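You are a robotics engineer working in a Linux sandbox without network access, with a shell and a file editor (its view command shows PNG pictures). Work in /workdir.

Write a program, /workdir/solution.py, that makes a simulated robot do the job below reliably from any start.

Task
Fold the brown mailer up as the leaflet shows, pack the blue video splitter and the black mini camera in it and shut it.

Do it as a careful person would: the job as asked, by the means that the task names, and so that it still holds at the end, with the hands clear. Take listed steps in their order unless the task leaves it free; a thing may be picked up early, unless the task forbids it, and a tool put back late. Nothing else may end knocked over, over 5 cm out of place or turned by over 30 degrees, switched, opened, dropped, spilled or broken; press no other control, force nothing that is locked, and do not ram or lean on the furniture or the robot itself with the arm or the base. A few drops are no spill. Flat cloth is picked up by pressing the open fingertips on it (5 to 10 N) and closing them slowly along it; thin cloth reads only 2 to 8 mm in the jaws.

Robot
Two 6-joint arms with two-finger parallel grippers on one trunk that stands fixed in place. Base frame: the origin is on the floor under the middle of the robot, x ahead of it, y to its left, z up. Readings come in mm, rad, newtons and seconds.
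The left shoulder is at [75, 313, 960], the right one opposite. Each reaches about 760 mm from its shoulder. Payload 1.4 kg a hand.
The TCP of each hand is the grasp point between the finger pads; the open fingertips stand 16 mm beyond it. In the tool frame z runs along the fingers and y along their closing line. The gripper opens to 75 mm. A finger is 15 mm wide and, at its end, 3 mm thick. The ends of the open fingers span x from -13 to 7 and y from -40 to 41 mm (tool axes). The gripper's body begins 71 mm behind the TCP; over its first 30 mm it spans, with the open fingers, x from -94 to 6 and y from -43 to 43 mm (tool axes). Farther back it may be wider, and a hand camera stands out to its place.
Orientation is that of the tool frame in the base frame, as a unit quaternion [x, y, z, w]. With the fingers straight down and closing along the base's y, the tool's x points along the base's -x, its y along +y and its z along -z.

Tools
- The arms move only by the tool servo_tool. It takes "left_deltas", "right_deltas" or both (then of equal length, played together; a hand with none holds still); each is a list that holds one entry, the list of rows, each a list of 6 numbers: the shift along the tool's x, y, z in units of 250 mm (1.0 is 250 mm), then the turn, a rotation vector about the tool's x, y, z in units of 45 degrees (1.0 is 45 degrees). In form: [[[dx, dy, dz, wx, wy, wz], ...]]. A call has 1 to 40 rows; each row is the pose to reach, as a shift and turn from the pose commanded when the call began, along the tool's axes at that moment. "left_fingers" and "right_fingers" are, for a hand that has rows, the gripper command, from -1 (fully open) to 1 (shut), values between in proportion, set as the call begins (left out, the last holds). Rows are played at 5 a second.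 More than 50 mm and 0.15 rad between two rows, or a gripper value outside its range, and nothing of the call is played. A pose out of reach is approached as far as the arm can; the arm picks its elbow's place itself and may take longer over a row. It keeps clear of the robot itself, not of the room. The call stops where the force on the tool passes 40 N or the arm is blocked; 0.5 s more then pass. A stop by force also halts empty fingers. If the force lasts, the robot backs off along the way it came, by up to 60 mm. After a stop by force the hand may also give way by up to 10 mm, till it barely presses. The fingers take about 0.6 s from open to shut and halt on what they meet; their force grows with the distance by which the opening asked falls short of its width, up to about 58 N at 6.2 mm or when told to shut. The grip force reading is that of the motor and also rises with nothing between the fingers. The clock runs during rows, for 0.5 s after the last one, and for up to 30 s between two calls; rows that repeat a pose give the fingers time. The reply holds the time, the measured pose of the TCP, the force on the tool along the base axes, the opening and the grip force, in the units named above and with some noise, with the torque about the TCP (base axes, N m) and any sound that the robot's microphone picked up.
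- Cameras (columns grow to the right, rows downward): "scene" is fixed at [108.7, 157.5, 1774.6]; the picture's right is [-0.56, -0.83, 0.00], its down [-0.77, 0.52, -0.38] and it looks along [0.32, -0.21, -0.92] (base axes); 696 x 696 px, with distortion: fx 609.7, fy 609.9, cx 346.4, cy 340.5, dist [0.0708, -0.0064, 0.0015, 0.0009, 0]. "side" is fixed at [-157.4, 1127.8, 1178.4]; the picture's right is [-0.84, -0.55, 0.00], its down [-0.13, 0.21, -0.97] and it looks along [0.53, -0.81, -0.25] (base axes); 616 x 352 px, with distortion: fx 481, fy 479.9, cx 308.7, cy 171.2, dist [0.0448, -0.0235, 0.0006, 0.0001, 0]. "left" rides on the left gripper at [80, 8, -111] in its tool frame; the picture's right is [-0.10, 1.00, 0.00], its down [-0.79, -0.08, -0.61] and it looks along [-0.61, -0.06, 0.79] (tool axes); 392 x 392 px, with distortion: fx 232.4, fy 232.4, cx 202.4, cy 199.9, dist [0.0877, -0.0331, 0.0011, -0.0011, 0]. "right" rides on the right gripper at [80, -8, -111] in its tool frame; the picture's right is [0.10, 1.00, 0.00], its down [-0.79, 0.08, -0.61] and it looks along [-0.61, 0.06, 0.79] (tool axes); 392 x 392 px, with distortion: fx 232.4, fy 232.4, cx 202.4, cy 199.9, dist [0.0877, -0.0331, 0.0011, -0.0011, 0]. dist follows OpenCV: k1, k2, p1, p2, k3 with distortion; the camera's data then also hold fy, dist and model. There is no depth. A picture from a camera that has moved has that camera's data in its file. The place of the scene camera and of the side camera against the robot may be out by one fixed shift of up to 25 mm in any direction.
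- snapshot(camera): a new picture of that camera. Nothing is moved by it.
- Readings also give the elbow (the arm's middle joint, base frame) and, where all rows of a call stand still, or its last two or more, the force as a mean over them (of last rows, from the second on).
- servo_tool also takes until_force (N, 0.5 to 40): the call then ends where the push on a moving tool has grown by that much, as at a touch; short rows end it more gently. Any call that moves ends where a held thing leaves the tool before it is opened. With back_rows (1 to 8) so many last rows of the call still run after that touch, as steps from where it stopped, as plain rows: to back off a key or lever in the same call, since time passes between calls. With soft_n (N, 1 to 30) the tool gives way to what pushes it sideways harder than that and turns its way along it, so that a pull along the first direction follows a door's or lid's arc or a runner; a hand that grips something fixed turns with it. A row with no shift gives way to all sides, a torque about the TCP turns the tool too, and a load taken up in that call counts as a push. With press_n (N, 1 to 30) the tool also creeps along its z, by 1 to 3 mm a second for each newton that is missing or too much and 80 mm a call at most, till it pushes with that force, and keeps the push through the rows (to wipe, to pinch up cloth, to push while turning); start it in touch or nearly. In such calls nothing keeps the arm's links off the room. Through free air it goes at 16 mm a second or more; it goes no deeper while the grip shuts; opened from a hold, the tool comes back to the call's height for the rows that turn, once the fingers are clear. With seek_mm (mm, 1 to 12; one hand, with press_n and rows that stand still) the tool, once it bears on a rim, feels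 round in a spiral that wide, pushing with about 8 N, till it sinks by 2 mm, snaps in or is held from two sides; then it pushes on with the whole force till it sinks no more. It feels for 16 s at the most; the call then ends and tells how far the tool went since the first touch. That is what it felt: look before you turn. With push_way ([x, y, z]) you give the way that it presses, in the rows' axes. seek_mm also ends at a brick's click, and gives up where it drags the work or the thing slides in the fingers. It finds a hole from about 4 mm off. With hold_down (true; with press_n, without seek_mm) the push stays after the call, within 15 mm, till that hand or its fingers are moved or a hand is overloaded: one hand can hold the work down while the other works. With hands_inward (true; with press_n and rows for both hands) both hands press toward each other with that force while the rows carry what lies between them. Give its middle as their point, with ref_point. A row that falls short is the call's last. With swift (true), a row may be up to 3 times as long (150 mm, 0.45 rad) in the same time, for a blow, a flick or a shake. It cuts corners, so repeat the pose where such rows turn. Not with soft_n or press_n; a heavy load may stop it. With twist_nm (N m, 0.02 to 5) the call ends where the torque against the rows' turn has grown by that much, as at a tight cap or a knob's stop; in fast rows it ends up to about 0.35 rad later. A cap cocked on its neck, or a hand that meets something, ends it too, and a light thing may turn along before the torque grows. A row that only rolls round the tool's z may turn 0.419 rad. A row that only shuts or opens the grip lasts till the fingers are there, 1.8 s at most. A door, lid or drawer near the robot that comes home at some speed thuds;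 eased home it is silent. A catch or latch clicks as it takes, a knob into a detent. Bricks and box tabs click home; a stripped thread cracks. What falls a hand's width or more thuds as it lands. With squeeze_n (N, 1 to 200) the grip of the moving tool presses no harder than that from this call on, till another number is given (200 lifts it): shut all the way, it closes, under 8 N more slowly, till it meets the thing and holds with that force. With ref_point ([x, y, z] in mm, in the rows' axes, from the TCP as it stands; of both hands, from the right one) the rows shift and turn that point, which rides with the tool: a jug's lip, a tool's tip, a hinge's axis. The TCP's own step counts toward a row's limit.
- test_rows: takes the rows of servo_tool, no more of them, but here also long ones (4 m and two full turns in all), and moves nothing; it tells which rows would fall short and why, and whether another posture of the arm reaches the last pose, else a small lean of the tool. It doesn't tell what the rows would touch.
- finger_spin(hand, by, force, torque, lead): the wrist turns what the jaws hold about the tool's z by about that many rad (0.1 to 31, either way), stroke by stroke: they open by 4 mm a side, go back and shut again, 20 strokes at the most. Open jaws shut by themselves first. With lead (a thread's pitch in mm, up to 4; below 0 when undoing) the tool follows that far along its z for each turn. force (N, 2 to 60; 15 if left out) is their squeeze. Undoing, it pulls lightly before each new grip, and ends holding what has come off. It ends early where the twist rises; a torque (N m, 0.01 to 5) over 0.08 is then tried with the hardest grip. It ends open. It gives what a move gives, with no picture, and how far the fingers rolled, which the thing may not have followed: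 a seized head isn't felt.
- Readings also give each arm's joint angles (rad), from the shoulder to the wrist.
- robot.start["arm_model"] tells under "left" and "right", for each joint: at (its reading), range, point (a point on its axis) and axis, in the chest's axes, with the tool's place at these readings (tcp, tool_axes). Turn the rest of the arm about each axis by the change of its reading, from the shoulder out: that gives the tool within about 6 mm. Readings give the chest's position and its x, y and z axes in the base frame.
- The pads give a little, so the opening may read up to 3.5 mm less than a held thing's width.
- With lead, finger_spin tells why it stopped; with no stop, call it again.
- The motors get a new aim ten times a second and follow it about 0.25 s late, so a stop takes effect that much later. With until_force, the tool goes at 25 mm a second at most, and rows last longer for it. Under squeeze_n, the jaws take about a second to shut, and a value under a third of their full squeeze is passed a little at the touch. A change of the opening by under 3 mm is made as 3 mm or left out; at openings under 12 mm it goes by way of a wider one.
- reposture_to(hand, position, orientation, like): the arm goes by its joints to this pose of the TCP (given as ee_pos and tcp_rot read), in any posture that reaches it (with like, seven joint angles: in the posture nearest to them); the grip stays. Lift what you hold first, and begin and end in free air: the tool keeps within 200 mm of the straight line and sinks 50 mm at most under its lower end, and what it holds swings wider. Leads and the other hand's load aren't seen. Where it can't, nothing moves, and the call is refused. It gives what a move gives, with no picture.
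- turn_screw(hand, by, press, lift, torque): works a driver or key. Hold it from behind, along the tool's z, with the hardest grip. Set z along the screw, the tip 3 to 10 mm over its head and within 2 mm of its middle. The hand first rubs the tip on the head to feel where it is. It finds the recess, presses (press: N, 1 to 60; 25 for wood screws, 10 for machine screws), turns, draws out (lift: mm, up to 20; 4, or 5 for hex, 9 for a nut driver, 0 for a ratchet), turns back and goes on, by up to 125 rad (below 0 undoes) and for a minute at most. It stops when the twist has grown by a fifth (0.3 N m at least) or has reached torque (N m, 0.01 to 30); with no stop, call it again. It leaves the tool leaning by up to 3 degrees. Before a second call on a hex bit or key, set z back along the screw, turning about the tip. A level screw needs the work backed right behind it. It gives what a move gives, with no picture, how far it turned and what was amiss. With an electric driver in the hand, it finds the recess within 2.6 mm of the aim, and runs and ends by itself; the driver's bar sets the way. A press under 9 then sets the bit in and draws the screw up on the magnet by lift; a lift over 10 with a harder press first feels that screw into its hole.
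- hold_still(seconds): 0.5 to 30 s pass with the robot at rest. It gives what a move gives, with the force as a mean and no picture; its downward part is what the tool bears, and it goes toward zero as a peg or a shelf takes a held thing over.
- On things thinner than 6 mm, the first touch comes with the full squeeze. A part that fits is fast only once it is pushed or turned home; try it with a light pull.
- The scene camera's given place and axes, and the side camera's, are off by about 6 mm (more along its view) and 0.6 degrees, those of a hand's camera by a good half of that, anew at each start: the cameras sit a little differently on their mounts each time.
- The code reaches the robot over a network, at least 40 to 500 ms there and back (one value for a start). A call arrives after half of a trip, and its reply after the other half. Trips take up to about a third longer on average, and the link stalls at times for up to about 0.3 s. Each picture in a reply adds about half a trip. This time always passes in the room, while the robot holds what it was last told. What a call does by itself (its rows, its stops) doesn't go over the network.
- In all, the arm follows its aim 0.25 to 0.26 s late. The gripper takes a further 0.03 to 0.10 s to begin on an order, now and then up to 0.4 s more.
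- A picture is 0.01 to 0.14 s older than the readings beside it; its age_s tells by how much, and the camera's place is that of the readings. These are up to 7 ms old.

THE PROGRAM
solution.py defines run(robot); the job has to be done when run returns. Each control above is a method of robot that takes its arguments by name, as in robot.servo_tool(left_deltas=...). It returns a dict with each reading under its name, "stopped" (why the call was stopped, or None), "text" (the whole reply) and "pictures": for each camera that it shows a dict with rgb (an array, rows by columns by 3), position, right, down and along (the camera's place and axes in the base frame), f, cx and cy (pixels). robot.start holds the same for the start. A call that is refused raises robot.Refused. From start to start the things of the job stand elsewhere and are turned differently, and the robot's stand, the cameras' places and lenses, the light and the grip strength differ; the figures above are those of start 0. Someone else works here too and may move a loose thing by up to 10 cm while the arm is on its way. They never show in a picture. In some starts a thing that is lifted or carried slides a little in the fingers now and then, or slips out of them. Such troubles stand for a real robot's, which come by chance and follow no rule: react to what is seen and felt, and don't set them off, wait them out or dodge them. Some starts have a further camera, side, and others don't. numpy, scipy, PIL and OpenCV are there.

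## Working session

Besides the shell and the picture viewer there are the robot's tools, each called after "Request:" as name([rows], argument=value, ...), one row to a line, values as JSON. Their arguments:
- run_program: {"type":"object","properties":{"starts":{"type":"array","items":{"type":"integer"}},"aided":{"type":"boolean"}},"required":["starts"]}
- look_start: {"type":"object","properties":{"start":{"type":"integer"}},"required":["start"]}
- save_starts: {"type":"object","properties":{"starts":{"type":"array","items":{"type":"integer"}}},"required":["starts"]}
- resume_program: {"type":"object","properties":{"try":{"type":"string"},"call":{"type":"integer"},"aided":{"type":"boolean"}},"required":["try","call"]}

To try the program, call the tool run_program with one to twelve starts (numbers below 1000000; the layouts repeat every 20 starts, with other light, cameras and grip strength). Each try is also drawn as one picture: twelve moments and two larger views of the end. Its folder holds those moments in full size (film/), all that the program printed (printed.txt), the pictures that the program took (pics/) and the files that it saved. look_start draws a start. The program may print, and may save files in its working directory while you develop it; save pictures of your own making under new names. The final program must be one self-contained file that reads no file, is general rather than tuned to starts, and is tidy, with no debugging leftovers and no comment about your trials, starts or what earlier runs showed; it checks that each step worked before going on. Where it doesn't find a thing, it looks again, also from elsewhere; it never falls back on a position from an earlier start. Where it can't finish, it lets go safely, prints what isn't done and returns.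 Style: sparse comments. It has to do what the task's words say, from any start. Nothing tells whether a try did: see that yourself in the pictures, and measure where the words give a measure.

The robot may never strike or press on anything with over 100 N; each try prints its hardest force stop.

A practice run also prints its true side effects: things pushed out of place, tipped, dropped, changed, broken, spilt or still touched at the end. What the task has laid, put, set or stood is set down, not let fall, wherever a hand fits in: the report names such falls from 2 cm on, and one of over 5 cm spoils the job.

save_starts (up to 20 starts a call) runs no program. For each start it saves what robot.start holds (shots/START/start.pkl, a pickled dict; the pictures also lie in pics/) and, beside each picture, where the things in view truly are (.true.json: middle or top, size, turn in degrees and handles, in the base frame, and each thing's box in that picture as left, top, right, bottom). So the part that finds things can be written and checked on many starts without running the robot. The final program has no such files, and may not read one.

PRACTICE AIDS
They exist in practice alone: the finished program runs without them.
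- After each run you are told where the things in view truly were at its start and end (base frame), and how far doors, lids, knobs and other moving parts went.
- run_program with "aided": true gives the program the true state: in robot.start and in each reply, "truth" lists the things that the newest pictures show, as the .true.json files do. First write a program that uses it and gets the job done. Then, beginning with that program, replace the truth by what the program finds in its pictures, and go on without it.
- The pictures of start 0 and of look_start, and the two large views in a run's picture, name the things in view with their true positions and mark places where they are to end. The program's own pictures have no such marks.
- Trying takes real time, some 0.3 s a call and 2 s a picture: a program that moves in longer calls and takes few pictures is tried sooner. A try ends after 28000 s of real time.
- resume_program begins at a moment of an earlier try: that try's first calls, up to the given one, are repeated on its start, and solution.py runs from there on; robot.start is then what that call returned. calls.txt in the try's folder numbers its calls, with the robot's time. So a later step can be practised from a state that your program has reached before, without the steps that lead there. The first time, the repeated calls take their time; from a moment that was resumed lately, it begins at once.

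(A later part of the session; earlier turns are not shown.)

Request:
run_program(starts=[3000,3001,3002,3003,3004,3005,3006,3007,3008,3009,3010,3013])

```text
start 3000: the program ran to its end; ended at 619 s after 364 calls; force stops 0; side effects: none; picture: runs/066_start3000/film.png
truly, at the start (base frame, mm): brown mailer middle [388.0, 78.0, 741.0], turned -107.0 degrees; blue video splitter middle [634.0, -148.0, 750.0], turned 117.0 degrees; brown mailer inside top [392.0, 77.0, 743.0], turned -107.0 degrees; black mini camera middle [640.0, 245.0, 751.0], turned -14.0 degrees; folded work shorts middle [408.0, 578.0, 764.0], turned -89.0 degrees; folded work shorts middle [402.0, 570.0, 748.0], turned -91.0 degrees; top tool cabinet drawer middle [551.0, -600.0, 872.0], slid to 0.0 (shut 0.0, open 375.0); second tool cabinet drawer middle [551.0, -600.0, 779.0], slid to 0.0 (shut 0.0, open 375.0); brown mailer left inner wall middle [449.0, 286.0, 741.0], turned to 0.0 degrees (shut 90.0, open 0.0); brown mailer right inner wall middle [326.0, -129.0, 741.0], turned to 0.0 degrees (shut 90.0, open 0.0); brown mailer left front ear middle [337.0, 230.0, 741.0], turned to -0.0 degrees (shut 90.0, open 0.0); brown mailer left wall top middle [439.0, 251.0, 741.0], turned to 0.0 degrees (shut 90.0, open 0.0); brown mailer right wall top middle [337.0, -94.0, 741.0], turned to 0.0 degrees (shut 90.0, open 0.0); brown mailer left outer wall middle [428.0, 215.0, 741.0], turned to -0.0 degrees (shut 90.0, open 0.0); third tool cabinet drawer middle [551.0, -600.0, 685.0], slid to 0.0 (shut 0.0, open 375.0)
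truly, at the end (base frame, mm): brown mailer middle [374.0, 96.0, 741.0], turned -89.0 degrees; blue video splitter middle [390.0, 74.0, 753.0], turned -86.0 degrees; brown mailer inside top [378.0, 96.0, 743.0], turned -89.0 degrees; black mini camera middle [388.0, 156.0, 754.0], turned -91.0 degrees; folded work shorts middle [408.0, 578.0, 764.0], turned -89.0 degrees; folded work shorts middle [402.0, 570.0, 748.0], turned -91.0 degrees; brown mailer left wall top middle [371.0, 201.0, 810.0], turned to 87.9 degrees (shut 90.0, open 0.0); brown mailer left front ear middle [338.0, 200.0, 774.0], turned to 89.5 degrees (shut 90.0, open 0.0); brown mailer left outer wall middle [371.0, 204.0, 776.0], turned to 89.6 degrees (shut 90.0, open 0.0); brown mailer left inner wall middle [371.0, 197.0, 776.0], turned to 91.5 degrees (shut 90.0, open 0.0); brown mailer left lid wing middle [373.0, 193.0, 782.0], turned to 89.1 degrees (shut 90.0, open 0.0); brown mailer left back ear middle [403.0, 202.0, 774.0], turned to 89.5 degrees (shut 90.0, open 0.0); top tool cabinet drawer middle [551.0, -600.0, 872.0], slid to 0.0 (shut 0.0, open 375.0); second tool cabinet drawer middle [551.0, -600.0, 779.0], slid to 0.0 (shut 0.0, open 375.0)
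truly, parts that move: top tool cabinet drawer slides from 0 (shut) to 375 (open) mm: 0 at the start, 0 to 0 on the way, 0 at the end; second tool cabinet drawer slides from 0 (shut) to 375 (open) mm: 0 at the start, 0 to 0 on the way, 0 at the end; brown mailer left inner wall turns from 90 (shut) to 0 (open) degrees: 0 at the start, 0 to 112.2 on the way, 91.5 at the end; brown mailer right inner wall turns from 90 (shut) to 0 (open) degrees: 0 at the start, 0 to 111.3 on the way, 91.1 at the end; brown mailer left front ear turns from 90 (shut) to 0 (open) degrees: -0 at the start, -77.1 to 172 on the way, 89.5 at the end; brown mailer left wall top turns from 90 (shut) to 0 (open) degrees: 0 at the start, 0 to 97.9 on the way, 87.9 at the end; brown mailer right wall top turns from 90 (shut) to 0 (open) degrees: 0 at the start, 0 to 98.1 on the way, 89.2 at the end; brown mailer left outer wall turns from 90 (shut) to 0 (open) degrees: -0 at the start, -0 to 90.4 on the way, 89.6 at the end
The mailer is packed and shut.

start 3001: the program ran to its end; ended at 677 s after 353 calls; force stops 1, the hardest at 40 N; side effects: none; picture: runs/066_start3001/film.png
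truly, at the start (base frame, mm): brown mailer middle [391.0, 34.0, 741.0], turned -120.0 degrees; blue video splitter middle [596.0, -238.0, 750.0], turned -26.0 degrees; brown mailer inside top [394.0, 32.0, 743.0], turned -120.0 degrees; black mini camera middle [642.0, 243.0, 751.0], turned -34.0 degrees; folded work shorts middle [408.0, 478.0, 764.0], turned -89.0 degrees; folded work shorts middle [402.0, 469.0, 748.0], turned -91.0 degrees; brown mailer right inner wall middle [283.0, -154.0, 742.0], turned to -0.0 degrees (shut 90.0, open 0.0); top tool cabinet drawer middle [551.0, -700.0, 872.0], slid to 0.0 (shut 0.0, open 375.0); brown mailer right wall top middle [301.0, -122.0, 741.0], turned to -0.0 degrees (shut 90.0, open 0.0); brown mailer right back ear middle [405.0, -125.0, 741.0], turned to 0.0 degrees (shut 90.0, open 0.0); brown mailer left front ear middle [376.0, 194.0, 741.0], turned to -0.0 degrees (shut 90.0, open 0.0); second tool cabinet drawer middle [551.0, -700.0, 779.0], slid to 0.0 (shut 0.0, open 375.0); brown mailer right lid wing middle [490.0, -164.0, 742.0], turned to 0.0 degrees (shut 90.0, open 0.0); brown mailer right outer wall middle [320.0, -90.0, 741.0], turned to -0.0 degrees (shut 90.0, open 0.0); brown mailer left inner wall middle [498.0, 222.0, 741.0], turned to -0.0 degrees (shut 90.0, open 0.0)
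truly, at the end (base frame, mm): brown mailer middle [398.0, 33.0, 741.0], turned -88.0 degrees; blue video splitter middle [416.0, 10.0, 753.0], turned 93.0 degrees; brown mailer inside top [402.0, 33.0, 743.0], turned -88.0 degrees; black mini camera middle [414.0, 93.0, 754.0], turned -89.0 degrees; folded work shorts middle [408.0, 478.0, 764.0], turned -89.0 degrees; folded work shorts middle [402.0, 469.0, 748.0], turned -91.0 degrees; top tool cabinet drawer middle [551.0, -700.0, 872.0], slid to 0.0 (shut 0.0, open 375.0); brown mailer left wall top middle [395.0, 138.0, 810.0], turned to 88.5 degrees (shut 90.0, open 0.0); brown mailer left front ear middle [362.0, 137.0, 774.0], turned to 89.5 degrees (shut 90.0, open 0.0); brown mailer left outer wall middle [395.0, 141.0, 776.0], turned to 89.6 degrees (shut 90.0, open 0.0)
truly, parts that move: brown mailer right inner wall turns from 90 (shut) to 0 (open) degrees: -0 at the start, -0 to 108.1 on the way, 89.9 at the end; top tool cabinet drawer slides from 0 (shut) to 375 (open) mm: 0 at the start, 0 to 0 on the way, 0 at the end; brown mailer right wall top turns from 90 (shut) to 0 (open) degrees: -0 at the start, -0 to 98.1 on the way, 90.3 at the end; brown mailer right back ear turns from 90 (shut) to 0 (open) degrees: 0 at the start, 0 to 172 on the way, 89.5 at the end; brown mailer left front ear turns from 90 (shut) to 0 (open) degrees: -0 at the start, -76.7 to 172 on the way, 89.5 at the end; second tool cabinet drawer slides from 0 (shut) to 375 (open) mm: 0 at the start, 0 to 0 on the way, 0 at the end; brown mailer right lid wing turns from 90 (shut) to 0 (open) degrees: 0 at the start, -1.4 to 105.6 on the way, 88.3 at the end; brown mailer right outer wall turns from 90 (shut) to 0 (open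) degrees: -0 at the start, -0 to 90.4 on the way, 89.6 at the end
The mailer is packed and shut.

start 3002: the program ran to its end; ended at 595 s after 350 calls; force stops 0; side effects: none; picture: runs/066_start3002/film.png
truly, at the start (base frame, mm): brown mailer middle [278.0, 110.0, 741.0], turned -84.0 degrees; blue video splitter middle [457.0, -160.0, 750.0], turned -155.0 degrees; brown mailer inside top [282.0, 111.0, 743.0], turned -84.0 degrees; black mini camera middle [500.0, 337.0, 751.0], turned -38.0 degrees; brown mailer right outer wall middle [294.0, -31.0, 741.0], turned to -0.0 degrees (shut 90.0, open 0.0); brown mailer right wall top middle [299.0, -68.0, 741.0], turned to 0.0 degrees (shut 90.0, open 0.0); brown mailer right inner wall middle [303.0, -105.0, 741.0], turned to 0.0 degrees (shut 90.0, open 0.0); brown mailer right front ear middle [202.0, -30.0, 741.0], turned to -0.0 degrees (shut 90.0, open 0.0); brown mailer right back ear middle [384.0, -10.0, 741.0], turned to 0.0 degrees (shut 90.0, open 0.0); brown mailer front wall middle [186.0, 100.0, 741.0], turned to 0.0 degrees (shut 90.0, open 0.0); folded work shorts middle [358.0, 578.0, 764.0], turned -89.0 degrees; brown mailer back wall middle [371.0, 121.0, 741.0], turned to -0.0 degrees (shut 90.0, open 0.0); folded work shorts middle [352.0, 569.0, 748.0], turned -91.0 degrees; brown mailer right lid wing middle [476.0, 10.0, 741.0], turned to 0.0 degrees (shut 90.0, open 0.0); brown mailer left inner wall middle [254.0, 326.0, 741.0], turned to 0.0 degrees (shut 90.0, open 0.0); brown mailer lid middle [462.0, 131.0, 741.0], turned to -0.0 degrees (shut 90.0, open 0.0)
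truly, at the end (base frame, mm): brown mailer middle [380.0, 100.0, 741.0], turned -84.0 degrees; blue video splitter middle [398.0, 81.0, 753.0], turned -84.0 degrees; brown mailer inside top [384.0, 101.0, 743.0], turned -84.0 degrees; black mini camera middle [390.0, 165.0, 754.0], turned -85.0 degrees; folded work shorts middle [358.0, 578.0, 764.0], turned -89.0 degrees; folded work shorts middle [352.0, 569.0, 748.0], turned -91.0 degrees; top tool cabinet drawer middle [501.0, -600.0, 872.0], slid to 0.0 (shut 0.0, open 375.0); brown mailer left wall top middle [369.0, 205.0, 810.0], turned to 87.3 degrees (shut 90.0, open 0.0); second tool cabinet drawer middle [501.0, -600.0, 779.0], slid to 0.0 (shut 0.0, open 375.0); brown mailer left front ear middle [336.0, 201.0, 774.0], turned to 89.5 degrees (shut 90.0, open 0.0); brown mailer left outer wall middle [368.0, 208.0, 776.0], turned to 89.6 degrees (shut 90.0, open 0.0); brown mailer left inner wall middle [369.0, 201.0, 776.0], turned to 92.1 degrees (shut 90.0, open 0.0); brown mailer left lid wing middle [371.0, 197.0, 782.0], turned to 89.1 degrees (shut 90.0, open 0.0); brown mailer left back ear middle [401.0, 208.0, 774.0], turned to 89.5 degrees (shut 90.0, open 0.0); third tool cabinet drawer middle [501.0, -600.0, 685.0], slid to 0.0 (shut 0.0, open 375.0)
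truly, parts that move: brown mailer right outer wall turns from 90 (shut) to 0 (open) degrees: -0 at the start, -0.3 to 90.4 on the way, 89.6 at the end; brown mailer right wall top turns from 90 (shut) to 0 (open) degrees: 0 at the start, 0 to 97.8 on the way, 89.6 at the end; brown mailer right inner wall turns from 90 (shut) to 0 (open) degrees: 0 at the start, 0 to 107.3 on the way, 90.8 at the end; brown mailer right front ear turns from 90 (shut) to 0 (open) degrees: -0 at the start, -78.3 to 172 on the way, 89.5 at the end; brown mailer right back ear turns from 90 (shut) to 0 (open) degrees: 0 at the start, 0 to 172 on the way, 89.5 at the end; brown mailer front wall turns from 90 (shut) to 0 (open) degrees: 0 at the start, 0 to 161.3 on the way, 89.3 at the end; brown mailer back wall turns from 90 (shut) to 0 (open) degrees: -0 at the start, -0.1 to 91.1 on the way, 91 at the end; brown mailer right lid wing turns from 90 (shut) to 0 (open) degrees: 0 at the start, -3.2 to 104.2 on the way, 88.1 at the end
The mailer is packed and shut.

start 3003: the program ran to its end; ended at 578 s after 335 calls; force stops 0; side effects: none; picture: runs/066_start3003/film.png
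truly, at the start (base frame, mm): brown mailer middle [355.0, 16.0, 741.0], turned -100.0 degrees; blue video splitter middle [595.0, -207.0, 750.0], turned -154.0 degrees; brown mailer inside top [359.0, 15.0, 743.0], turned -100.0 degrees; black mini camera middle [574.0, 293.0, 751.0], turned -54.0 degrees; folded work shorts middle [408.0, 528.0, 764.0], turned -89.0 degrees; folded work shorts middle [402.0, 519.0, 748.0], turned -91.0 degrees; brown mailer right inner wall middle [317.0, -197.0, 741.0], turned to 0.0 degrees (shut 90.0, open 0.0); top tool cabinet drawer middle [551.0, -650.0, 872.0], slid to 0.0 (shut 0.0, open 375.0); brown mailer right wall top middle [323.0, -161.0, 741.0], turned to 0.0 degrees (shut 90.0, open 0.0); brown mailer left inner wall middle [394.0, 229.0, 741.0], turned to 0.0 degrees (shut 90.0, open 0.0); brown mailer left wall top middle [387.0, 193.0, 741.0], turned to 0.0 degrees (shut 90.0, open 0.0); second tool cabinet drawer middle [551.0, -650.0, 779.0], slid to 0.0 (shut 0.0, open 375.0); brown mailer left front ear middle [289.0, 161.0, 741.0], turned to -0.0 degrees (shut 90.0, open 0.0); brown mailer right outer wall middle [330.0, -124.0, 741.0], turned to -0.0 degrees (shut 90.0, open 0.0); brown mailer right front ear middle [242.0, -97.0, 741.0], turned to -0.0 degrees (shut 90.0, open 0.0); brown mailer right back ear middle [422.0, -130.0, 741.0], turned to 0.0 degrees (shut 90.0, open 0.0)
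truly, at the end (base frame, mm): brown mailer middle [376.0, 67.0, 741.0], turned -85.0 degrees; blue video splitter middle [395.0, 46.0, 753.0], turned -83.0 degrees; brown mailer inside top [380.0, 67.0, 743.0], turned -85.0 degrees; black mini camera middle [387.0, 127.0, 754.0], turned -86.0 degrees; folded work shorts middle [408.0, 528.0, 764.0], turned -89.0 degrees; folded work shorts middle [402.0, 519.0, 748.0], turned -91.0 degrees; brown mailer left wall top middle [366.0, 171.0, 810.0], turned to 87.6 degrees (shut 90.0, open 0.0); top tool cabinet drawer middle [551.0, -650.0, 872.0], slid to 0.0 (shut 0.0, open 375.0); brown mailer left front ear middle [333.0, 168.0, 774.0], turned to 89.5 degrees (shut 90.0, open 0.0); brown mailer left outer wall middle [366.0, 175.0, 776.0], turned to 89.6 degrees (shut 90.0, open 0.0); brown mailer left inner wall middle [367.0, 168.0, 776.0], turned to 91.7 degrees (shut 90.0, open 0.0); brown mailer left lid wing middle [368.0, 164.0, 782.0], turned to 89.1 degrees (shut 90.0, open 0.0); brown mailer left back ear middle [398.0, 174.0, 774.0], turned to 89.5 degrees (shut 90.0, open 0.0); second tool cabinet drawer middle [551.0, -650.0, 779.0], slid to 0.0 (shut 0.0, open 375.0)
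truly, parts that move: brown mailer right inner wall turns from 90 (shut) to 0 (open) degrees: 0 at the start, 0 to 110.7 on the way, 91.1 at the end; top tool cabinet drawer slides from 0 (shut) to 375 (open) mm: 0 at the start, 0 to 0 on the way, 0 at the end; brown mailer right wall top turns from 90 (shut) to 0 (open) degrees: 0 at the start, 0 to 97.8 on the way, 89.3 at the end; brown mailer left inner wall turns from 90 (shut) to 0 (open) degrees: 0 at the start, 0 to 111.3 on the way, 91.7 at the end; brown mailer left wall top turns from 90 (shut) to 0 (open) degrees: 0 at the start, 0 to 97.7 on the way, 87.6 at the end; second tool cabinet drawer slides from 0 (shut) to 375 (open) mm: 0 at the start, 0 to 0 on the way, 0 at the end; brown mailer left front ear turns from 90 (shut) to 0 (open) degrees: -0 at the start, -77.6 to 172 on the way, 89.5 at the end; brown mailer right outer wall turns from 90 (shut) to 0 (open) degrees: -0 at the start, -0 to 90.4 on the way, 89.6 at the end
The mailer is packed and shut.

start 3004: the program ran to its end; ended at 747 s after 371 calls; force stops 0; side effects: none; picture: runs/066_start3004/film.png
truly, at the start (base frame, mm): brown mailer middle [441.0, 12.0, 741.0], turned -61.0 degrees; blue video splitter middle [674.0, -166.0, 750.0], turned 27.0 degrees; brown mailer inside top [444.0, 14.0, 743.0], turned -61.0 degrees; black mini camera middle [668.0, 292.0, 751.0], turned 23.0 degrees; folded work shorts middle [458.0, 528.0, 764.0], turned -89.0 degrees; folded work shorts middle [452.0, 519.0, 748.0], turned -91.0 degrees; brown mailer left inner wall middle [334.0, 200.0, 741.0], turned to 0.0 degrees (shut 90.0, open 0.0); top tool cabinet drawer middle [601.0, -650.0, 872.0], slid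 to 0.0 (shut 0.0, open 375.0); brown mailer right front ear middle [425.0, -148.0, 741.0], turned to -0.0 degrees (shut 90.0, open 0.0); brown mailer left wall top middle [352.0, 168.0, 741.0], turned to 0.0 degrees (shut 90.0, open 0.0); second tool cabinet drawer middle [601.0, -650.0, 779.0], slid to 0.0 (shut 0.0, open 375.0)
truly, at the end (base frame, mm): brown mailer middle [370.0, 61.0, 741.0], turned -89.0 degrees; blue video splitter middle [389.0, 40.0, 753.0], turned 94.0 degrees; brown mailer inside top [374.0, 61.0, 743.0], turned -89.0 degrees; black mini camera middle [385.0, 123.0, 754.0], turned -89.0 degrees; folded work shorts middle [458.0, 528.0, 764.0], turned -89.0 degrees; folded work shorts middle [452.0, 519.0, 748.0], turned -91.0 degrees; brown mailer left wall top middle [368.0, 166.0, 810.0], turned to 88.8 degrees (shut 90.0, open 0.0); brown mailer left front ear middle [335.0, 165.0, 774.0], turned to 89.5 degrees (shut 90.0, open 0.0); brown mailer left outer wall middle [368.0, 170.0, 776.0], turned to 89.6 degrees (shut 90.0, open 0.0); brown mailer left inner wall middle [368.0, 162.0, 776.0], turned to 90.6 degrees (shut 90.0, open 0.0); brown mailer left lid wing middle [369.0, 158.0, 782.0], turned to 89.1 degrees (shut 90.0, open 0.0); brown mailer left back ear middle [400.0, 167.0, 774.0], turned to 89.5 degrees (shut 90.0, open 0.0)
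truly, parts that move: brown mailer left inner wall turns from 90 (shut) to 0 (open) degrees: 0 at the start, 0 to 110.2 on the way, 90.6 at the end; top tool cabinet drawer slides from 0 (shut) to 375 (open) mm: 0 at the start, 0 to 0 on the way, 0 at the end; brown mailer right front ear turns from 90 (shut) to 0 (open) degrees: -0 at the start, -78.1 to 172 on the way, 89.8 at the end; brown mailer left wall top turns from 90 (shut) to 0 (open) degrees: 0 at the start, 0 to 97.9 on the way, 88.8 at the end; second tool cabinet drawer slides from 0 (shut) to 375 (open) mm: 0 at the start, 0 to 0 on the way, 0 at the end; brown mailer left front ear turns from 90 (shut) to 0 (open) degrees: -0 at the start, -78.1 to 172 on the way, 89.5 at the end; brown mailer left outer wall turns from 90 (shut) to 0 (open) degrees: -0 at the start, -0.1 to 90.4 on the way, 89.6 at the end; brown mailer left back ear turns from 90 (shut) to 0 (open) degrees: 0 at the start, 0 to 172 on the way, 89.5 at the end
The mailer is packed and shut.

start 3005: the program ran to its end; ended at 646 s after 349 calls; force stops 0; side effects: none; picture: runs/066_start3005/film.png
truly, at the start (base frame, mm): brown mailer middle [359.0, 89.0, 741.0], turned -111.0 degrees; blue video splitter middle [594.0, -208.0, 750.0], turned 28.0 degrees; brown mailer inside top [363.0, 88.0, 743.0], turned -111.0 degrees; black mini camera middle [640.0, 243.0, 751.0], turned 33.0 degrees; brown mailer left front ear middle [321.0, 245.0, 741.0], turned to -0.0 degrees (shut 90.0, open 0.0); brown mailer left outer wall middle [410.0, 222.0, 741.0], turned to -0.0 degrees (shut 90.0, open 0.0); brown mailer front wall middle [273.0, 122.0, 741.0], turned to 0.0 degrees (shut 90.0, open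 0.0); brown mailer left wall top middle [424.0, 257.0, 741.0], turned to 0.0 degrees (shut 90.0, open 0.0); brown mailer left inner wall middle [437.0, 291.0, 741.0], turned to 0.0 degrees (shut 90.0, open 0.0); brown mailer left back ear middle [492.0, 179.0, 741.0], turned to 0.0 degrees (shut 90.0, open 0.0); brown mailer back wall middle [446.0, 56.0, 741.0], turned to -0.0 degrees (shut 90.0, open 0.0); brown mailer right front ear middle [227.0, -1.0, 741.0], turned to -0.0 degrees (shut 90.0, open 0.0); brown mailer right outer wall middle [308.0, -44.0, 741.0], turned to -0.0 degrees (shut 90.0, open 0.0); brown mailer left lid wing middle [576.0, 137.0, 741.0], turned to 0.0 degrees (shut 90.0, open 0.0); brown mailer lid middle [532.0, 23.0, 741.0], turned to -0.0 degrees (shut 90.0, open 0.0); brown mailer right back ear middle [398.0, -66.0, 741.0], turned to 0.0 degrees (shut 90.0, open 0.0)
truly, at the end (base frame, mm): brown mailer middle [385.0, 67.0, 741.0], turned -87.0 degrees; blue video splitter middle [404.0, 42.0, 753.0], turned 94.0 degrees; brown mailer inside top [389.0, 67.0, 743.0], turned -87.0 degrees; black mini camera middle [398.0, 128.0, 754.0], turned -89.0 degrees; folded work shorts middle [408.0, 528.0, 764.0], turned -89.0 degrees; folded work shorts middle [402.0, 520.0, 748.0], turned -91.0 degrees; brown mailer left wall top middle [380.0, 172.0, 810.0], turned to 88.5 degrees (shut 90.0, open 0.0); top tool cabinet drawer middle [551.0, -650.0, 872.0], slid to 0.0 (shut 0.0, open 375.0); brown mailer left front ear middle [347.0, 171.0, 774.0], turned to 89.6 degrees (shut 90.0, open 0.0); brown mailer left outer wall middle [379.0, 176.0, 776.0], turned to 89.6 degrees (shut 90.0, open 0.0); brown mailer left inner wall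 middle [380.0, 168.0, 776.0], turned to 90.9 degrees (shut 90.0, open 0.0); brown mailer left lid wing middle [381.0, 164.0, 782.0], turned to 89.1 degrees (shut 90.0, open 0.0); brown mailer left back ear middle [412.0, 174.0, 774.0], turned to 89.5 degrees (shut 90.0, open 0.0); second tool cabinet drawer middle [551.0, -650.0, 779.0], slid to 0.0 (shut 0.0, open 375.0)
truly, parts that move: brown mailer left front ear turns from 90 (shut) to 0 (open) degrees: -0 at the start, -76.9 to 172 on the way, 89.6 at the end; brown mailer left outer wall turns from 90 (shut) to 0 (open) degrees: -0 at the start, -0.1 to 90.4 on the way, 89.6 at the end; brown mailer front wall turns from 90 (shut) to 0 (open) degrees: 0 at the start, 0 to 160.9 on the way, 89.4 at the end; brown mailer left wall top turns from 90 (shut) to 0 (open) degrees: 0 at the start, 0 to 98 on the way, 88.5 at the end; brown mailer left inner wall turns from 90 (shut) to 0 (open) degrees: 0 at the start, 0 to 102.5 on the way, 90.9 at the end; brown mailer left back ear turns from 90 (shut) to 0 (open) degrees: 0 at the start, 0 to 172 on the way, 89.5 at the end; brown mailer back wall turns from 90 (shut) to 0 (open) degrees: -0 at the start, -0.1 to 91.8 on the way, 91 at the end; brown mailer right front ear turns from 90 (shut) to 0 (open) degrees: -0 at the start, -76.9 to 172 on the way, 89.5 at the end
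The mailer is packed and shut.

start 3006: the program ran to its end; ended at 696 s after 346 calls; force stops 0; side effects: none; picture: runs/066_start3006/film.png
truly, at the start (base frame, mm): brown mailer middle [325.0, 32.0, 741.0], turned -86.0 degrees; blue video splitter middle [462.0, -241.0, 750.0], turned 16.0 degrees; brown mailer inside top [329.0, 32.0, 743.0], turned -86.0 degrees; black mini camera middle [497.0, 252.0, 751.0], turned -82.0 degrees; brown mailer right outer wall middle [335.0, -110.0, 741.0], turned to -0.0 degrees (shut 90.0, open 0.0); brown mailer right wall top middle [338.0, -148.0, 741.0], turned to 0.0 degrees (shut 90.0, open 0.0); brown mailer right front ear middle [243.0, -106.0, 741.0], turned to -0.0 degrees (shut 90.0, open 0.0); brown mailer right inner wall middle [341.0, -184.0, 741.0], turned to 0.0 degrees (shut 90.0, open 0.0); brown mailer right back ear middle [426.0, -93.0, 741.0], turned to 0.0 degrees (shut 90.0, open 0.0); folded work shorts middle [358.0, 478.0, 764.0], turned -89.0 degrees; brown mailer front wall middle [232.0, 25.0, 741.0], turned to 0.0 degrees (shut 90.0, open 0.0); folded work shorts middle [352.0, 469.0, 748.0], turned -91.0 degrees; brown mailer back wall middle [418.0, 38.0, 741.0], turned to -0.0 degrees (shut 90.0, open 0.0); brown mailer right lid wing middle [518.0, -77.0, 741.0], turned to 0.0 degrees (shut 90.0, open 0.0); brown mailer lid middle [509.0, 45.0, 741.0], turned to -0.0 degrees (shut 90.0, open 0.0); brown mailer left inner wall middle [309.0, 248.0, 741.0], turned to 0.0 degrees (shut 90.0, open 0.0)
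truly, at the end (base frame, mm): brown mailer middle [374.0, 22.0, 741.0], turned -88.0 degrees; blue video splitter middle [393.0, -2.0, 753.0], turned 93.0 degrees; brown mailer inside top [378.0, 22.0, 743.0], turned -88.0 degrees; black mini camera middle [390.0, 81.0, 754.0], turned 92.0 degrees; folded work shorts middle [358.0, 478.0, 764.0], turned -89.0 degrees; folded work shorts middle [352.0, 469.0, 748.0], turned -91.0 degrees; top tool cabinet drawer middle [501.0, -700.0, 872.0], slid to 0.0 (shut 0.0, open 375.0); brown mailer left wall top middle [369.0, 127.0, 810.0], turned to 88.7 degrees (shut 90.0, open 0.0); second tool cabinet drawer middle [501.0, -700.0, 779.0], slid to 0.0 (shut 0.0, open 375.0); brown mailer left front ear middle [336.0, 125.0, 774.0], turned to 89.5 degrees (shut 90.0, open 0.0); brown mailer left outer wall middle [369.0, 130.0, 776.0], turned to 89.6 degrees (shut 90.0, open 0.0); brown mailer left inner wall middle [369.0, 123.0, 776.0], turned to 90.7 degrees (shut 90.0, open 0.0)
truly, parts that move: brown mailer right outer wall turns from 90 (shut) to 0 (open) degrees: -0 at the start, -0 to 90.4 on the way, 89.6 at the end; brown mailer right wall top turns from 90 (shut) to 0 (open) degrees: 0 at the start, 0 to 97.9 on the way, 89.6 at the end; brown mailer right front ear turns from 90 (shut) to 0 (open) degrees: -0 at the start, -76.8 to 172 on the way, 89.7 at the end; brown mailer right inner wall turns from 90 (shut) to 0 (open) degrees: 0 at the start, 0 to 108 on the way, 90.8 at the end; brown mailer right back ear turns from 90 (shut) to 0 (open) degrees: 0 at the start, 0 to 172 on the way, 89.7 at the end; brown mailer front wall turns from 90 (shut) to 0 (open) degrees: 0 at the start, 0 to 160.9 on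 the way, 89.4 at the end; brown mailer back wall turns from 90 (shut) to 0 (open) degrees: -0 at the start, -0 to 91.2 on the way, 91 at the end; brown mailer right lid wing turns from 90 (shut) to 0 (open) degrees: 0 at the start, -3.5 to 105.1 on the way, 88.1 at the end
The mailer is packed and shut.

start 3007: the program ran to its end; ended at 600 s after 361 calls; force stops 0; side effects: none; picture: runs/066_start3007/film.png
truly, at the start (base frame, mm): brown mailer middle [297.0, 14.0, 741.0], turned -108.0 degrees; blue video splitter middle [528.0, -193.0, 750.0], turned 146.0 degrees; brown mailer inside top [301.0, 13.0, 743.0], turned -108.0 degrees; black mini camera middle [570.0, 252.0, 751.0], turned -87.0 degrees; folded work shorts middle [358.0, 528.0, 764.0], turned -89.0 degrees; folded work shorts middle [352.0, 519.0, 748.0], turned -91.0 degrees; top tool cabinet drawer middle [501.0, -650.0, 872.0], slid to 0.0 (shut 0.0, open 375.0); brown mailer right inner wall middle [231.0, -192.0, 741.0], turned to 0.0 degrees (shut 90.0, open 0.0); second tool cabinet drawer middle [501.0, -650.0, 779.0], slid to 0.0 (shut 0.0, open 375.0); brown mailer right wall top middle [242.0, -157.0, 741.0], turned to 0.0 degrees (shut 90.0, open 0.0); brown mailer left inner wall middle [363.0, 220.0, 741.0], turned to 0.0 degrees (shut 90.0, open 0.0); brown mailer right back ear middle [344.0, -139.0, 741.0], turned to 0.0 degrees (shut 90.0, open 0.0); brown mailer right outer wall middle [254.0, -122.0, 741.0], turned to -0.0 degrees (shut 90.0, open 0.0); brown mailer right lid wing middle [436.0, -159.0, 741.0], turned to 0.0 degrees (shut 90.0, open 0.0); third tool cabinet drawer middle [501.0, -650.0, 685.0], slid to 0.0 (shut 0.0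, open 375.0); brown mailer left wall top middle [352.0, 185.0, 741.0], turned to 0.0 degrees (shut 90.0, open 0.0)
truly, at the end (base frame, mm): brown mailer middle [362.0, 61.0, 741.0], turned -88.0 degrees; blue video splitter middle [382.0, 36.0, 753.0], turned -88.0 degrees; brown mailer inside top [366.0, 61.0, 743.0], turned -88.0 degrees; black mini camera middle [377.0, 120.0, 754.0], turned -90.0 degrees; folded work shorts middle [358.0, 528.0, 764.0], turned -89.0 degrees; folded work shorts middle [352.0, 519.0, 748.0], turned -91.0 degrees; top tool cabinet drawer middle [501.0, -650.0, 872.0], slid to 0.0 (shut 0.0, open 375.0); brown mailer left wall top middle [359.0, 166.0, 810.0], turned to 88.1 degrees (shut 90.0, open 0.0); brown mailer left front ear middle [326.0, 165.0, 774.0], turned to 89.5 degrees (shut 90.0, open 0.0); brown mailer left outer wall middle [359.0, 169.0, 776.0], turned to 89.6 degrees (shut 90.0, open 0.0); brown mailer left inner wall middle [359.0, 162.0, 776.0], turned to 91.3 degrees (shut 90.0, open 0.0); second tool cabinet drawer middle [501.0, -650.0, 779.0], slid to 0.0 (shut 0.0, open 375.0); brown mailer left lid wing middle [360.0, 158.0, 782.0], turned to 89.1 degrees (shut 90.0, open 0.0); brown mailer left back ear middle [391.0, 167.0, 774.0], turned to 89.5 degrees (shut 90.0, open 0.0)
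truly, parts that move: top tool cabinet drawer slides from 0 (shut) to 375 (open) mm: 0 at the start, 0 to 0 on the way, 0 at the end; brown mailer right inner wall turns from 90 (shut) to 0 (open) degrees: 0 at the start, 0 to 112 on the way, 91 at the end; second tool cabinet drawer slides from 0 (shut) to 375 (open) mm: 0 at the start, 0 to 0 on the way, 0 at the end; brown mailer right wall top turns from 90 (shut) to 0 (open) degrees: 0 at the start, 0 to 98.2 on the way, 88.4 at the end; brown mailer left inner wall turns from 90 (shut) to 0 (open) degrees: 0 at the start, 0 to 103.8 on the way, 91.3 at the end; brown mailer right back ear turns from 90 (shut) to 0 (open) degrees: 0 at the start, 0 to 172 on the way, 89.7 at the end; brown mailer right outer wall turns from 90 (shut) to 0 (open) degrees: -0 at the start, -0.1 to 90.4 on the way, 89.6 at the end; brown mailer right lid wing turns from 90 (shut) to 0 (open) degrees: 0 at the start, -2.8 to 103.3 on the way, 89.1 at the end
The mailer is packed and shut.

start 3008: the program ran to its end; ended at 609 s after 350 calls; force stops 0; side effects: none; picture: runs/066_start3008/film.png
truly, at the start (base frame, mm): brown mailer middle [315.0, 52.0, 741.0], turned -102.0 degrees; blue video splitter middle [575.0, -218.0, 750.0], turned 172.0 degrees; brown mailer inside top [319.0, 51.0, 743.0], turned -102.0 degrees; black mini camera middle [561.0, 218.0, 751.0], turned 52.0 degrees; brown mailer left wall top middle [353.0, 228.0, 741.0], turned to 0.0 degrees (shut 90.0, open 0.0); brown mailer left outer wall middle [345.0, 191.0, 741.0], turned to -0.0 degrees (shut 90.0, open 0.0); brown mailer left inner wall middle [361.0, 264.0, 741.0], turned to 0.0 degrees (shut 90.0, open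 0.0); brown mailer left front ear middle [253.0, 200.0, 741.0], turned to -0.0 degrees (shut 90.0, open 0.0); brown mailer left back ear middle [432.0, 161.0, 741.0], turned to 0.0 degrees (shut 90.0, open 0.0); brown mailer front wall middle [224.0, 72.0, 741.0], turned to 0.0 degrees (shut 90.0, open 0.0); brown mailer back wall middle [406.0, 32.0, 741.0], turned to -0.0 degrees (shut 90.0, open 0.0); brown mailer left lid wing middle [521.0, 133.0, 741.0], turned to 0.0 degrees (shut 90.0, open 0.0); top tool cabinet drawer middle [501.0, -650.0, 872.0], slid to 0.0 (shut 0.0, open 375.0); brown mailer lid middle [495.0, 13.0, 741.0], turned to -0.0 degrees (shut 90.0, open 0.0); second tool cabinet drawer middle [501.0, -650.0, 779.0], slid to 0.0 (shut 0.0, open 375.0); brown mailer right inner wall middle [269.0, -160.0, 741.0], turned to 0.0 degrees (shut 90.0, open 0.0)
truly, at the end (base frame, mm): brown mailer middle [372.0, 62.0, 741.0], turned -96.0 degrees; blue video splitter middle [388.0, 40.0, 753.0], turned -96.0 degrees; brown mailer inside top [376.0, 62.0, 743.0], turned -96.0 degrees; black mini camera middle [397.0, 120.0, 754.0], turned -8.0 degrees; folded work shorts middle [358.0, 528.0, 764.0], turned -89.0 degrees; folded work shorts middle [352.0, 520.0, 748.0], turned -91.0 degrees; top tool cabinet drawer middle [501.0, -650.0, 872.0], slid to 0.0 (shut 0.0, open 375.0); brown mailer left wall top middle [384.0, 167.0, 810.0], turned to 88.1 degrees (shut 90.0, open 0.0); brown mailer left front ear middle [351.0, 171.0, 774.0], turned to 89.5 degrees (shut 90.0, open 0.0); brown mailer left outer wall middle [385.0, 170.0, 776.0], turned to 89.6 degrees (shut 90.0, open 0.0); brown mailer left inner wall middle [384.0, 163.0, 776.0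], turned to 91.3 degrees (shut 90.0, open 0.0); brown mailer left lid wing middle [384.0, 159.0, 782.0], turned to 89.1 degrees (shut 90.0, open 0.0); second tool cabinet drawer middle [501.0, -650.0, 779.0], slid to 0.0 (shut 0.0, open 375.0); brown mailer left back ear middle [416.0, 163.0, 774.0], turned to 89.5 degrees (shut 90.0, open 0.0)
truly, parts that move: brown mailer left wall top turns from 90 (shut) to 0 (open) degrees: 0 at the start, 0 to 97.9 on the way, 88.1 at the end; brown mailer left outer wall turns from 90 (shut) to 0 (open) degrees: -0 at the start, -0.1 to 90.4 on the way, 89.6 at the end; brown mailer left inner wall turns from 90 (shut) to 0 (open) degrees: 0 at the start, 0 to 111.8 on the way, 91.3 at the end; brown mailer left front ear turns from 90 (shut) to 0 (open) degrees: -0 at the start, -77.3 to 172 on the way, 89.5 at the end; brown mailer left back ear turns from 90 (shut) to 0 (open) degrees: 0 at the start, 0 to 172 on the way, 89.5 at the end; brown mailer front wall turns from 90 (shut) to 0 (open) degrees: 0 at the start, 0 to 161 on the way, 89.3 at the end; brown mailer back wall turns from 90 (shut) to 0 (open) degrees: -0 at the start, -0 to 92.3 on the way, 91 at the end; brown mailer left lid wing turns from 90 (shut) to 0 (open) degrees: 0 at the start, -1 to 107.5 on the way, 89.1 at the end
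The mailer is packed and shut.

start 3009: the program ran to its end; ended at 646 s after 349 calls; force stops 0; side effects: none; picture: runs/066_start3009/film.png
truly, at the start (base frame, mm): brown mailer middle [308.0, -63.0, 741.0], turned -76.0 degrees; blue video splitter middle [556.0, -280.0, 750.0], turned -16.0 degrees; brown mailer inside top [312.0, -62.0, 743.0], turned -76.0 degrees; black mini camera middle [437.0, 182.0, 751.0], turned 137.0 degrees; folded work shorts middle [358.0, 428.0, 764.0], turned -89.0 degrees; folded work shorts middle [352.0, 419.0, 748.0], turned -91.0 degrees; brown mailer left inner wall middle [254.0, 147.0, 741.0], turned to 0.0 degrees (shut 90.0, open 0.0); brown mailer right inner wall middle [362.0, -273.0, 741.0], turned to 0.0 degrees (shut 90.0, open 0.0); brown mailer right front ear middle [252.0, -213.0, 741.0], turned to -0.0 degrees (shut 90.0, open 0.0); brown mailer right wall top middle [353.0, -237.0, 741.0], turned to 0.0 degrees (shut 90.0, open 0.0); brown mailer left wall top middle [263.0, 111.0, 741.0], turned to 0.0 degrees (shut 90.0, open 0.0); top tool cabinet drawer middle [501.0, -750.0, 872.0], slid to 0.0 (shut 0.0, open 375.0); brown mailer right outer wall middle [344.0, -201.0, 741.0], turned to -0.0 degrees (shut 90.0, open 0.0); brown mailer left back ear middle [364.0, 87.0, 741.0], turned to 0.0 degrees (shut 90.0, open 0.0); brown mailer left outer wall middle [273.0, 75.0, 741.0], turned to -0.0 degrees (shut 90.0, open 0.0); second tool cabinet drawer middle [501.0, -750.0, 779.0], slid to 0.0 (shut 0.0, open 375.0)
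truly, at the end (base frame, mm): brown mailer middle [374.0, -11.0, 741.0], turned -93.0 degrees; blue video splitter middle [392.0, -39.0, 753.0], turned 88.0 degrees; brown mailer inside top [378.0, -12.0, 743.0], turned -93.0 degrees; black mini camera middle [393.0, 49.0, 754.0], turned 86.0 degrees; folded work shorts middle [358.0, 428.0, 764.0], turned -89.0 degrees; folded work shorts middle [352.0, 419.0, 748.0], turned -91.0 degrees; top tool cabinet drawer middle [501.0, -750.0, 872.0], slid to 0.0 (shut 0.0, open 375.0); brown mailer right wall top middle [368.0, -116.0, 810.0], turned to 89.5 degrees (shut 90.0, open 0.0); brown mailer right front ear middle [335.0, -114.0, 774.0], turned to 89.8 degrees (shut 90.0, open 0.0)
truly, parts that move: brown mailer left inner wall turns from 90 (shut) to 0 (open) degrees: 0 at the start, 0 to 104.3 on the way, 91.3 at the end; brown mailer right inner wall turns from 90 (shut) to 0 (open) degrees: 0 at the start, 0 to 108.5 on the way, 90.8 at the end; brown mailer right front ear turns from 90 (shut) to 0 (open) degrees: -0 at the start, -76.8 to 172 on the way, 89.8 at the end; brown mailer right wall top turns from 90 (shut) to 0 (open) degrees: 0 at the start, 0 to 98.1 on the way, 89.5 at the end; brown mailer left wall top turns from 90 (shut) to 0 (open) degrees: 0 at the start, 0 to 98 on the way, 87.9 at the end; top tool cabinet drawer slides from 0 (shut) to 375 (open) mm: 0 at the start, 0 to 0 on the way, 0 at the end; brown mailer right outer wall turns from 90 (shut) to 0 (open) degrees: -0 at the start, -0.1 to 90.4 on the way, 89.6 at the end; brown mailer left back ear turns from 90 (shut) to 0 (open) degrees: 0 at the start, 0 to 172 on the way, 89.5 at the end
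The mailer is packed and shut.

start 3010: the program ran to its end; ended at 719 s after 352 calls; force stops 0; side effects: none; picture: runs/066_start3010/film.png
truly, at the start (base frame, mm): brown mailer middle [321.0, 24.0, 741.0], turned -92.0 degrees; blue video splitter middle [498.0, -166.0, 750.0], turned -2.0 degrees; brown mailer inside top [325.0, 24.0, 743.0], turned -92.0 degrees; black mini camera middle [540.0, 335.0, 751.0], turned -146.0 degrees; folded work shorts middle [358.0, 578.0, 764.0], turned -89.0 degrees; folded work shorts middle [352.0, 569.0, 748.0], turned -91.0 degrees; top tool cabinet drawer middle [501.0, -600.0, 872.0], slid to 0.0 (shut 0.0, open 375.0); second tool cabinet drawer middle [501.0, -600.0, 779.0], slid to 0.0 (shut 0.0, open 375.0); brown mailer right inner wall middle [314.0, -192.0, 741.0], turned to 0.0 degrees (shut 90.0, open 0.0); brown mailer right wall top middle [315.0, -155.0, 741.0], turned to 0.0 degrees (shut 90.0, open 0.0); brown mailer left inner wall middle [328.0, 241.0, 741.0], turned to 0.0 degrees (shut 90.0, open 0.0); brown mailer right outer wall middle [316.0, -118.0, 741.0], turned to -0.0 degrees (shut 90.0, open 0.0); third tool cabinet drawer middle [501.0, -600.0, 685.0], slid to 0.0 (shut 0.0, open 375.0); brown mailer left wall top middle [327.0, 204.0, 741.0], turned to 0.0 degrees (shut 90.0, open 0.0); brown mailer right front ear middle [225.0, -104.0, 741.0], turned to -0.0 degrees (shut 90.0, open 0.0); brown mailer right back ear middle [408.0, -110.0, 741.0], turned to 0.0 degrees (shut 90.0, open 0.0)
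truly, at the end (base frame, mm): brown mailer middle [369.0, 94.0, 741.0], turned -86.0 degrees; blue video splitter middle [390.0, 69.0, 753.0], turned 96.0 degrees; brown mailer inside top [373.0, 94.0, 743.0], turned -86.0 degrees; black mini camera middle [383.0, 156.0, 754.0], turned -176.0 degrees; folded work shorts middle [358.0, 578.0, 764.0], turned -89.0 degrees; folded work shorts middle [352.0, 569.0, 748.0], turned -91.0 degrees; top tool cabinet drawer middle [501.0, -600.0, 872.0], slid to 0.0 (shut 0.0, open 375.0); brown mailer left wall top middle [361.0, 199.0, 810.0], turned to 87.7 degrees (shut 90.0, open 0.0); brown mailer left front ear middle [328.0, 196.0, 774.0], turned to 89.5 degrees (shut 90.0, open 0.0); second tool cabinet drawer middle [501.0, -600.0, 779.0], slid to 0.0 (shut 0.0, open 375.0); brown mailer left outer wall middle [360.0, 202.0, 776.0], turned to 89.6 degrees (shut 90.0, open 0.0); brown mailer left inner wall middle [361.0, 195.0, 776.0], turned to 91.7 degrees (shut 90.0, open 0.0); brown mailer left lid wing middle [363.0, 191.0, 782.0], turned to 89.1 degrees (shut 90.0, open 0.0); brown mailer left back ear middle [393.0, 201.0, 774.0], turned to 89.5 degrees (shut 90.0, open 0.0); third tool cabinet drawer middle [501.0, -600.0, 685.0], slid to 0.0 (shut 0.0, open 375.0)
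truly, parts that move: top tool cabinet drawer slides from 0 (shut) to 375 (open) mm: 0 at the start, 0 to 0 on the way, 0 at the end; second tool cabinet drawer slides from 0 (shut) to 375 (open) mm: 0 at the start, 0 to 0 on the way, 0 at the end; brown mailer right inner wall turns from 90 (shut) to 0 (open) degrees: 0 at the start, 0 to 111.8 on the way, 91 at the end; brown mailer right wall top turns from 90 (shut) to 0 (open) degrees: 0 at the start, 0 to 97.9 on the way, 89.4 at the end; brown mailer left inner wall turns from 90 (shut) to 0 (open) degrees: 0 at the start, -0.1 to 112.6 on the way, 91.7 at the end; brown mailer right outer wall turns from 90 (shut) to 0 (open) degrees: -0 at the start, -0.1 to 90.4 on the way, 89.6 at the end; third tool cabinet drawer slides from 0 (shut) to 375 (open) mm: 0 at the start, 0 to 0 on the way, 0 at the end; brown mailer left wall top turns from 90 (shut) to 0 (open) degrees: 0 at the start, 0 to 97.8 on the way, 87.7 at the end
The mailer is packed and shut.

start 3013: the program ran to its end; ended at 604 s after 349 calls; force stops 0; side effects: none; picture: runs/066_start3013/film.png
truly, at the start (base frame, mm): brown mailer middle [376.0, 4.0, 741.0], turned -97.0 degrees; blue video splitter middle [643.0, -294.0, 750.0], turned -82.0 degrees; brown mailer inside top [380.0, 3.0, 743.0], turned -97.0 degrees; black mini camera middle [660.0, 191.0, 751.0], turned 100.0 degrees; folded work shorts middle [408.0, 428.0, 764.0], turned -89.0 degrees; folded work shorts middle [402.0, 419.0, 748.0], turned -91.0 degrees; brown mailer right inner wall middle [348.0, -211.0, 741.0], turned to 0.0 degrees (shut 90.0, open 0.0); brown mailer left inner wall middle [403.0, 219.0, 741.0], turned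 to 0.0 degrees (shut 90.0, open 0.0); brown mailer right wall top middle [353.0, -175.0, 741.0], turned to 0.0 degrees (shut 90.0, open 0.0); brown mailer left wall top middle [398.0, 182.0, 741.0], turned to 0.0 degrees (shut 90.0, open 0.0); brown mailer left front ear middle [301.0, 146.0, 741.0], turned to -0.0 degrees (shut 90.0, open 0.0); brown mailer right outer wall middle [358.0, -137.0, 741.0], turned to -0.0 degrees (shut 90.0, open 0.0); brown mailer right front ear middle [268.0, -115.0, 741.0], turned to -0.0 degrees (shut 90.0, open 0.0); top tool cabinet drawer middle [551.0, -750.0, 872.0], slid to 0.0 (shut 0.0, open 375.0); brown mailer left outer wall middle [394.0, 145.0, 741.0], turned to -0.0 degrees (shut 90.0, open 0.0); brown mailer right back ear middle [450.0, -138.0, 741.0], turned to 0.0 degrees (shut 90.0, open 0.0)
truly, at the end (base frame, mm): brown mailer middle [403.0, -17.0, 741.0], turned -87.0 degrees; blue video splitter middle [426.0, -46.0, 753.0], turned 92.0 degrees; brown mailer inside top [407.0, -17.0, 743.0], turned -87.0 degrees; black mini camera middle [418.0, 43.0, 754.0], turned 2.0 degrees; folded work shorts middle [408.0, 428.0, 764.0], turned -89.0 degrees; folded work shorts middle [402.0, 419.0, 748.0], turned -91.0 degrees; brown mailer right wall top middle [408.0, -122.0, 809.0], turned to 91.1 degrees (shut 90.0, open 0.0); brown mailer right front ear middle [375.0, -124.0, 774.0], turned to 89.5 degrees (shut 90.0, open 0.0)
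truly, parts that move: brown mailer right inner wall turns from 90 (shut) to 0 (open) degrees: 0 at the start, 0 to 103.5 on the way, 89.3 at the end; brown mailer left inner wall turns from 90 (shut) to 0 (open) degrees: 0 at the start, 0 to 101.4 on the way, 90.1 at the end; brown mailer right wall top turns from 90 (shut) to 0 (open) degrees: 0 at the start, 0 to 97.9 on the way, 91.1 at the end; brown mailer left wall top turns from 90 (shut) to 0 (open) degrees: 0 at the start, 0 to 97.6 on the way, 89.1 at the end; brown mailer left front ear turns from 90 (shut) to 0 (open) degrees: -0 at the start, -75.6 to 172 on the way, 89.5 at the end; brown mailer right outer wall turns from 90 (shut) to 0 (open) degrees: -0 at the start, -0 to 90.4 on the way, 89.6 at the end; brown mailer right front ear turns from 90 (shut) to 0 (open) degrees: -0 at the start, -75.6 to 172 on the way, 89.5 at the end; top tool cabinet drawer slides from 0 (shut) to 375 (open) mm: 0 at the start, 0 to 0 on the way, 0 at the end
The mailer is packed and shut.
```

```bash
cd /workdir; python3 dev/ends.py 066; cat dev/ends.py | head -30
```

```text
import sys,glob,os
from PIL import Image,ImageDraw
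runs=sorted(glob.glob(f'/workdir/runs/{sys.argv[1]}_*')); W=260
im=Image.new('RGB',(W*6,W*((len(runs)+2)//3)))
for i,d in enumerate(runs):
    r=sorted(glob.glob(d+'/pics/*_right.png'))[-1]; s=sorted(glob.glob(d+'/pics/*_scene.png'))[-1]
    a=Image.open(r).convert('RGB').resize((W,W)); b=Image.open(s).convert('RGB').crop((220,170,520,470)).resize((W,W))
    ImageDraw.Draw(a).text((4,4),os.path.basename(d)[9:]+' '+os.path.basename(r),fill=(0,255,0))
    im.paste(a,(i%3*2*W,i//3*W)); im.paste(b,(i%3*2*W+W,i//3*W))
im.save('/tmp/ends.png')
```

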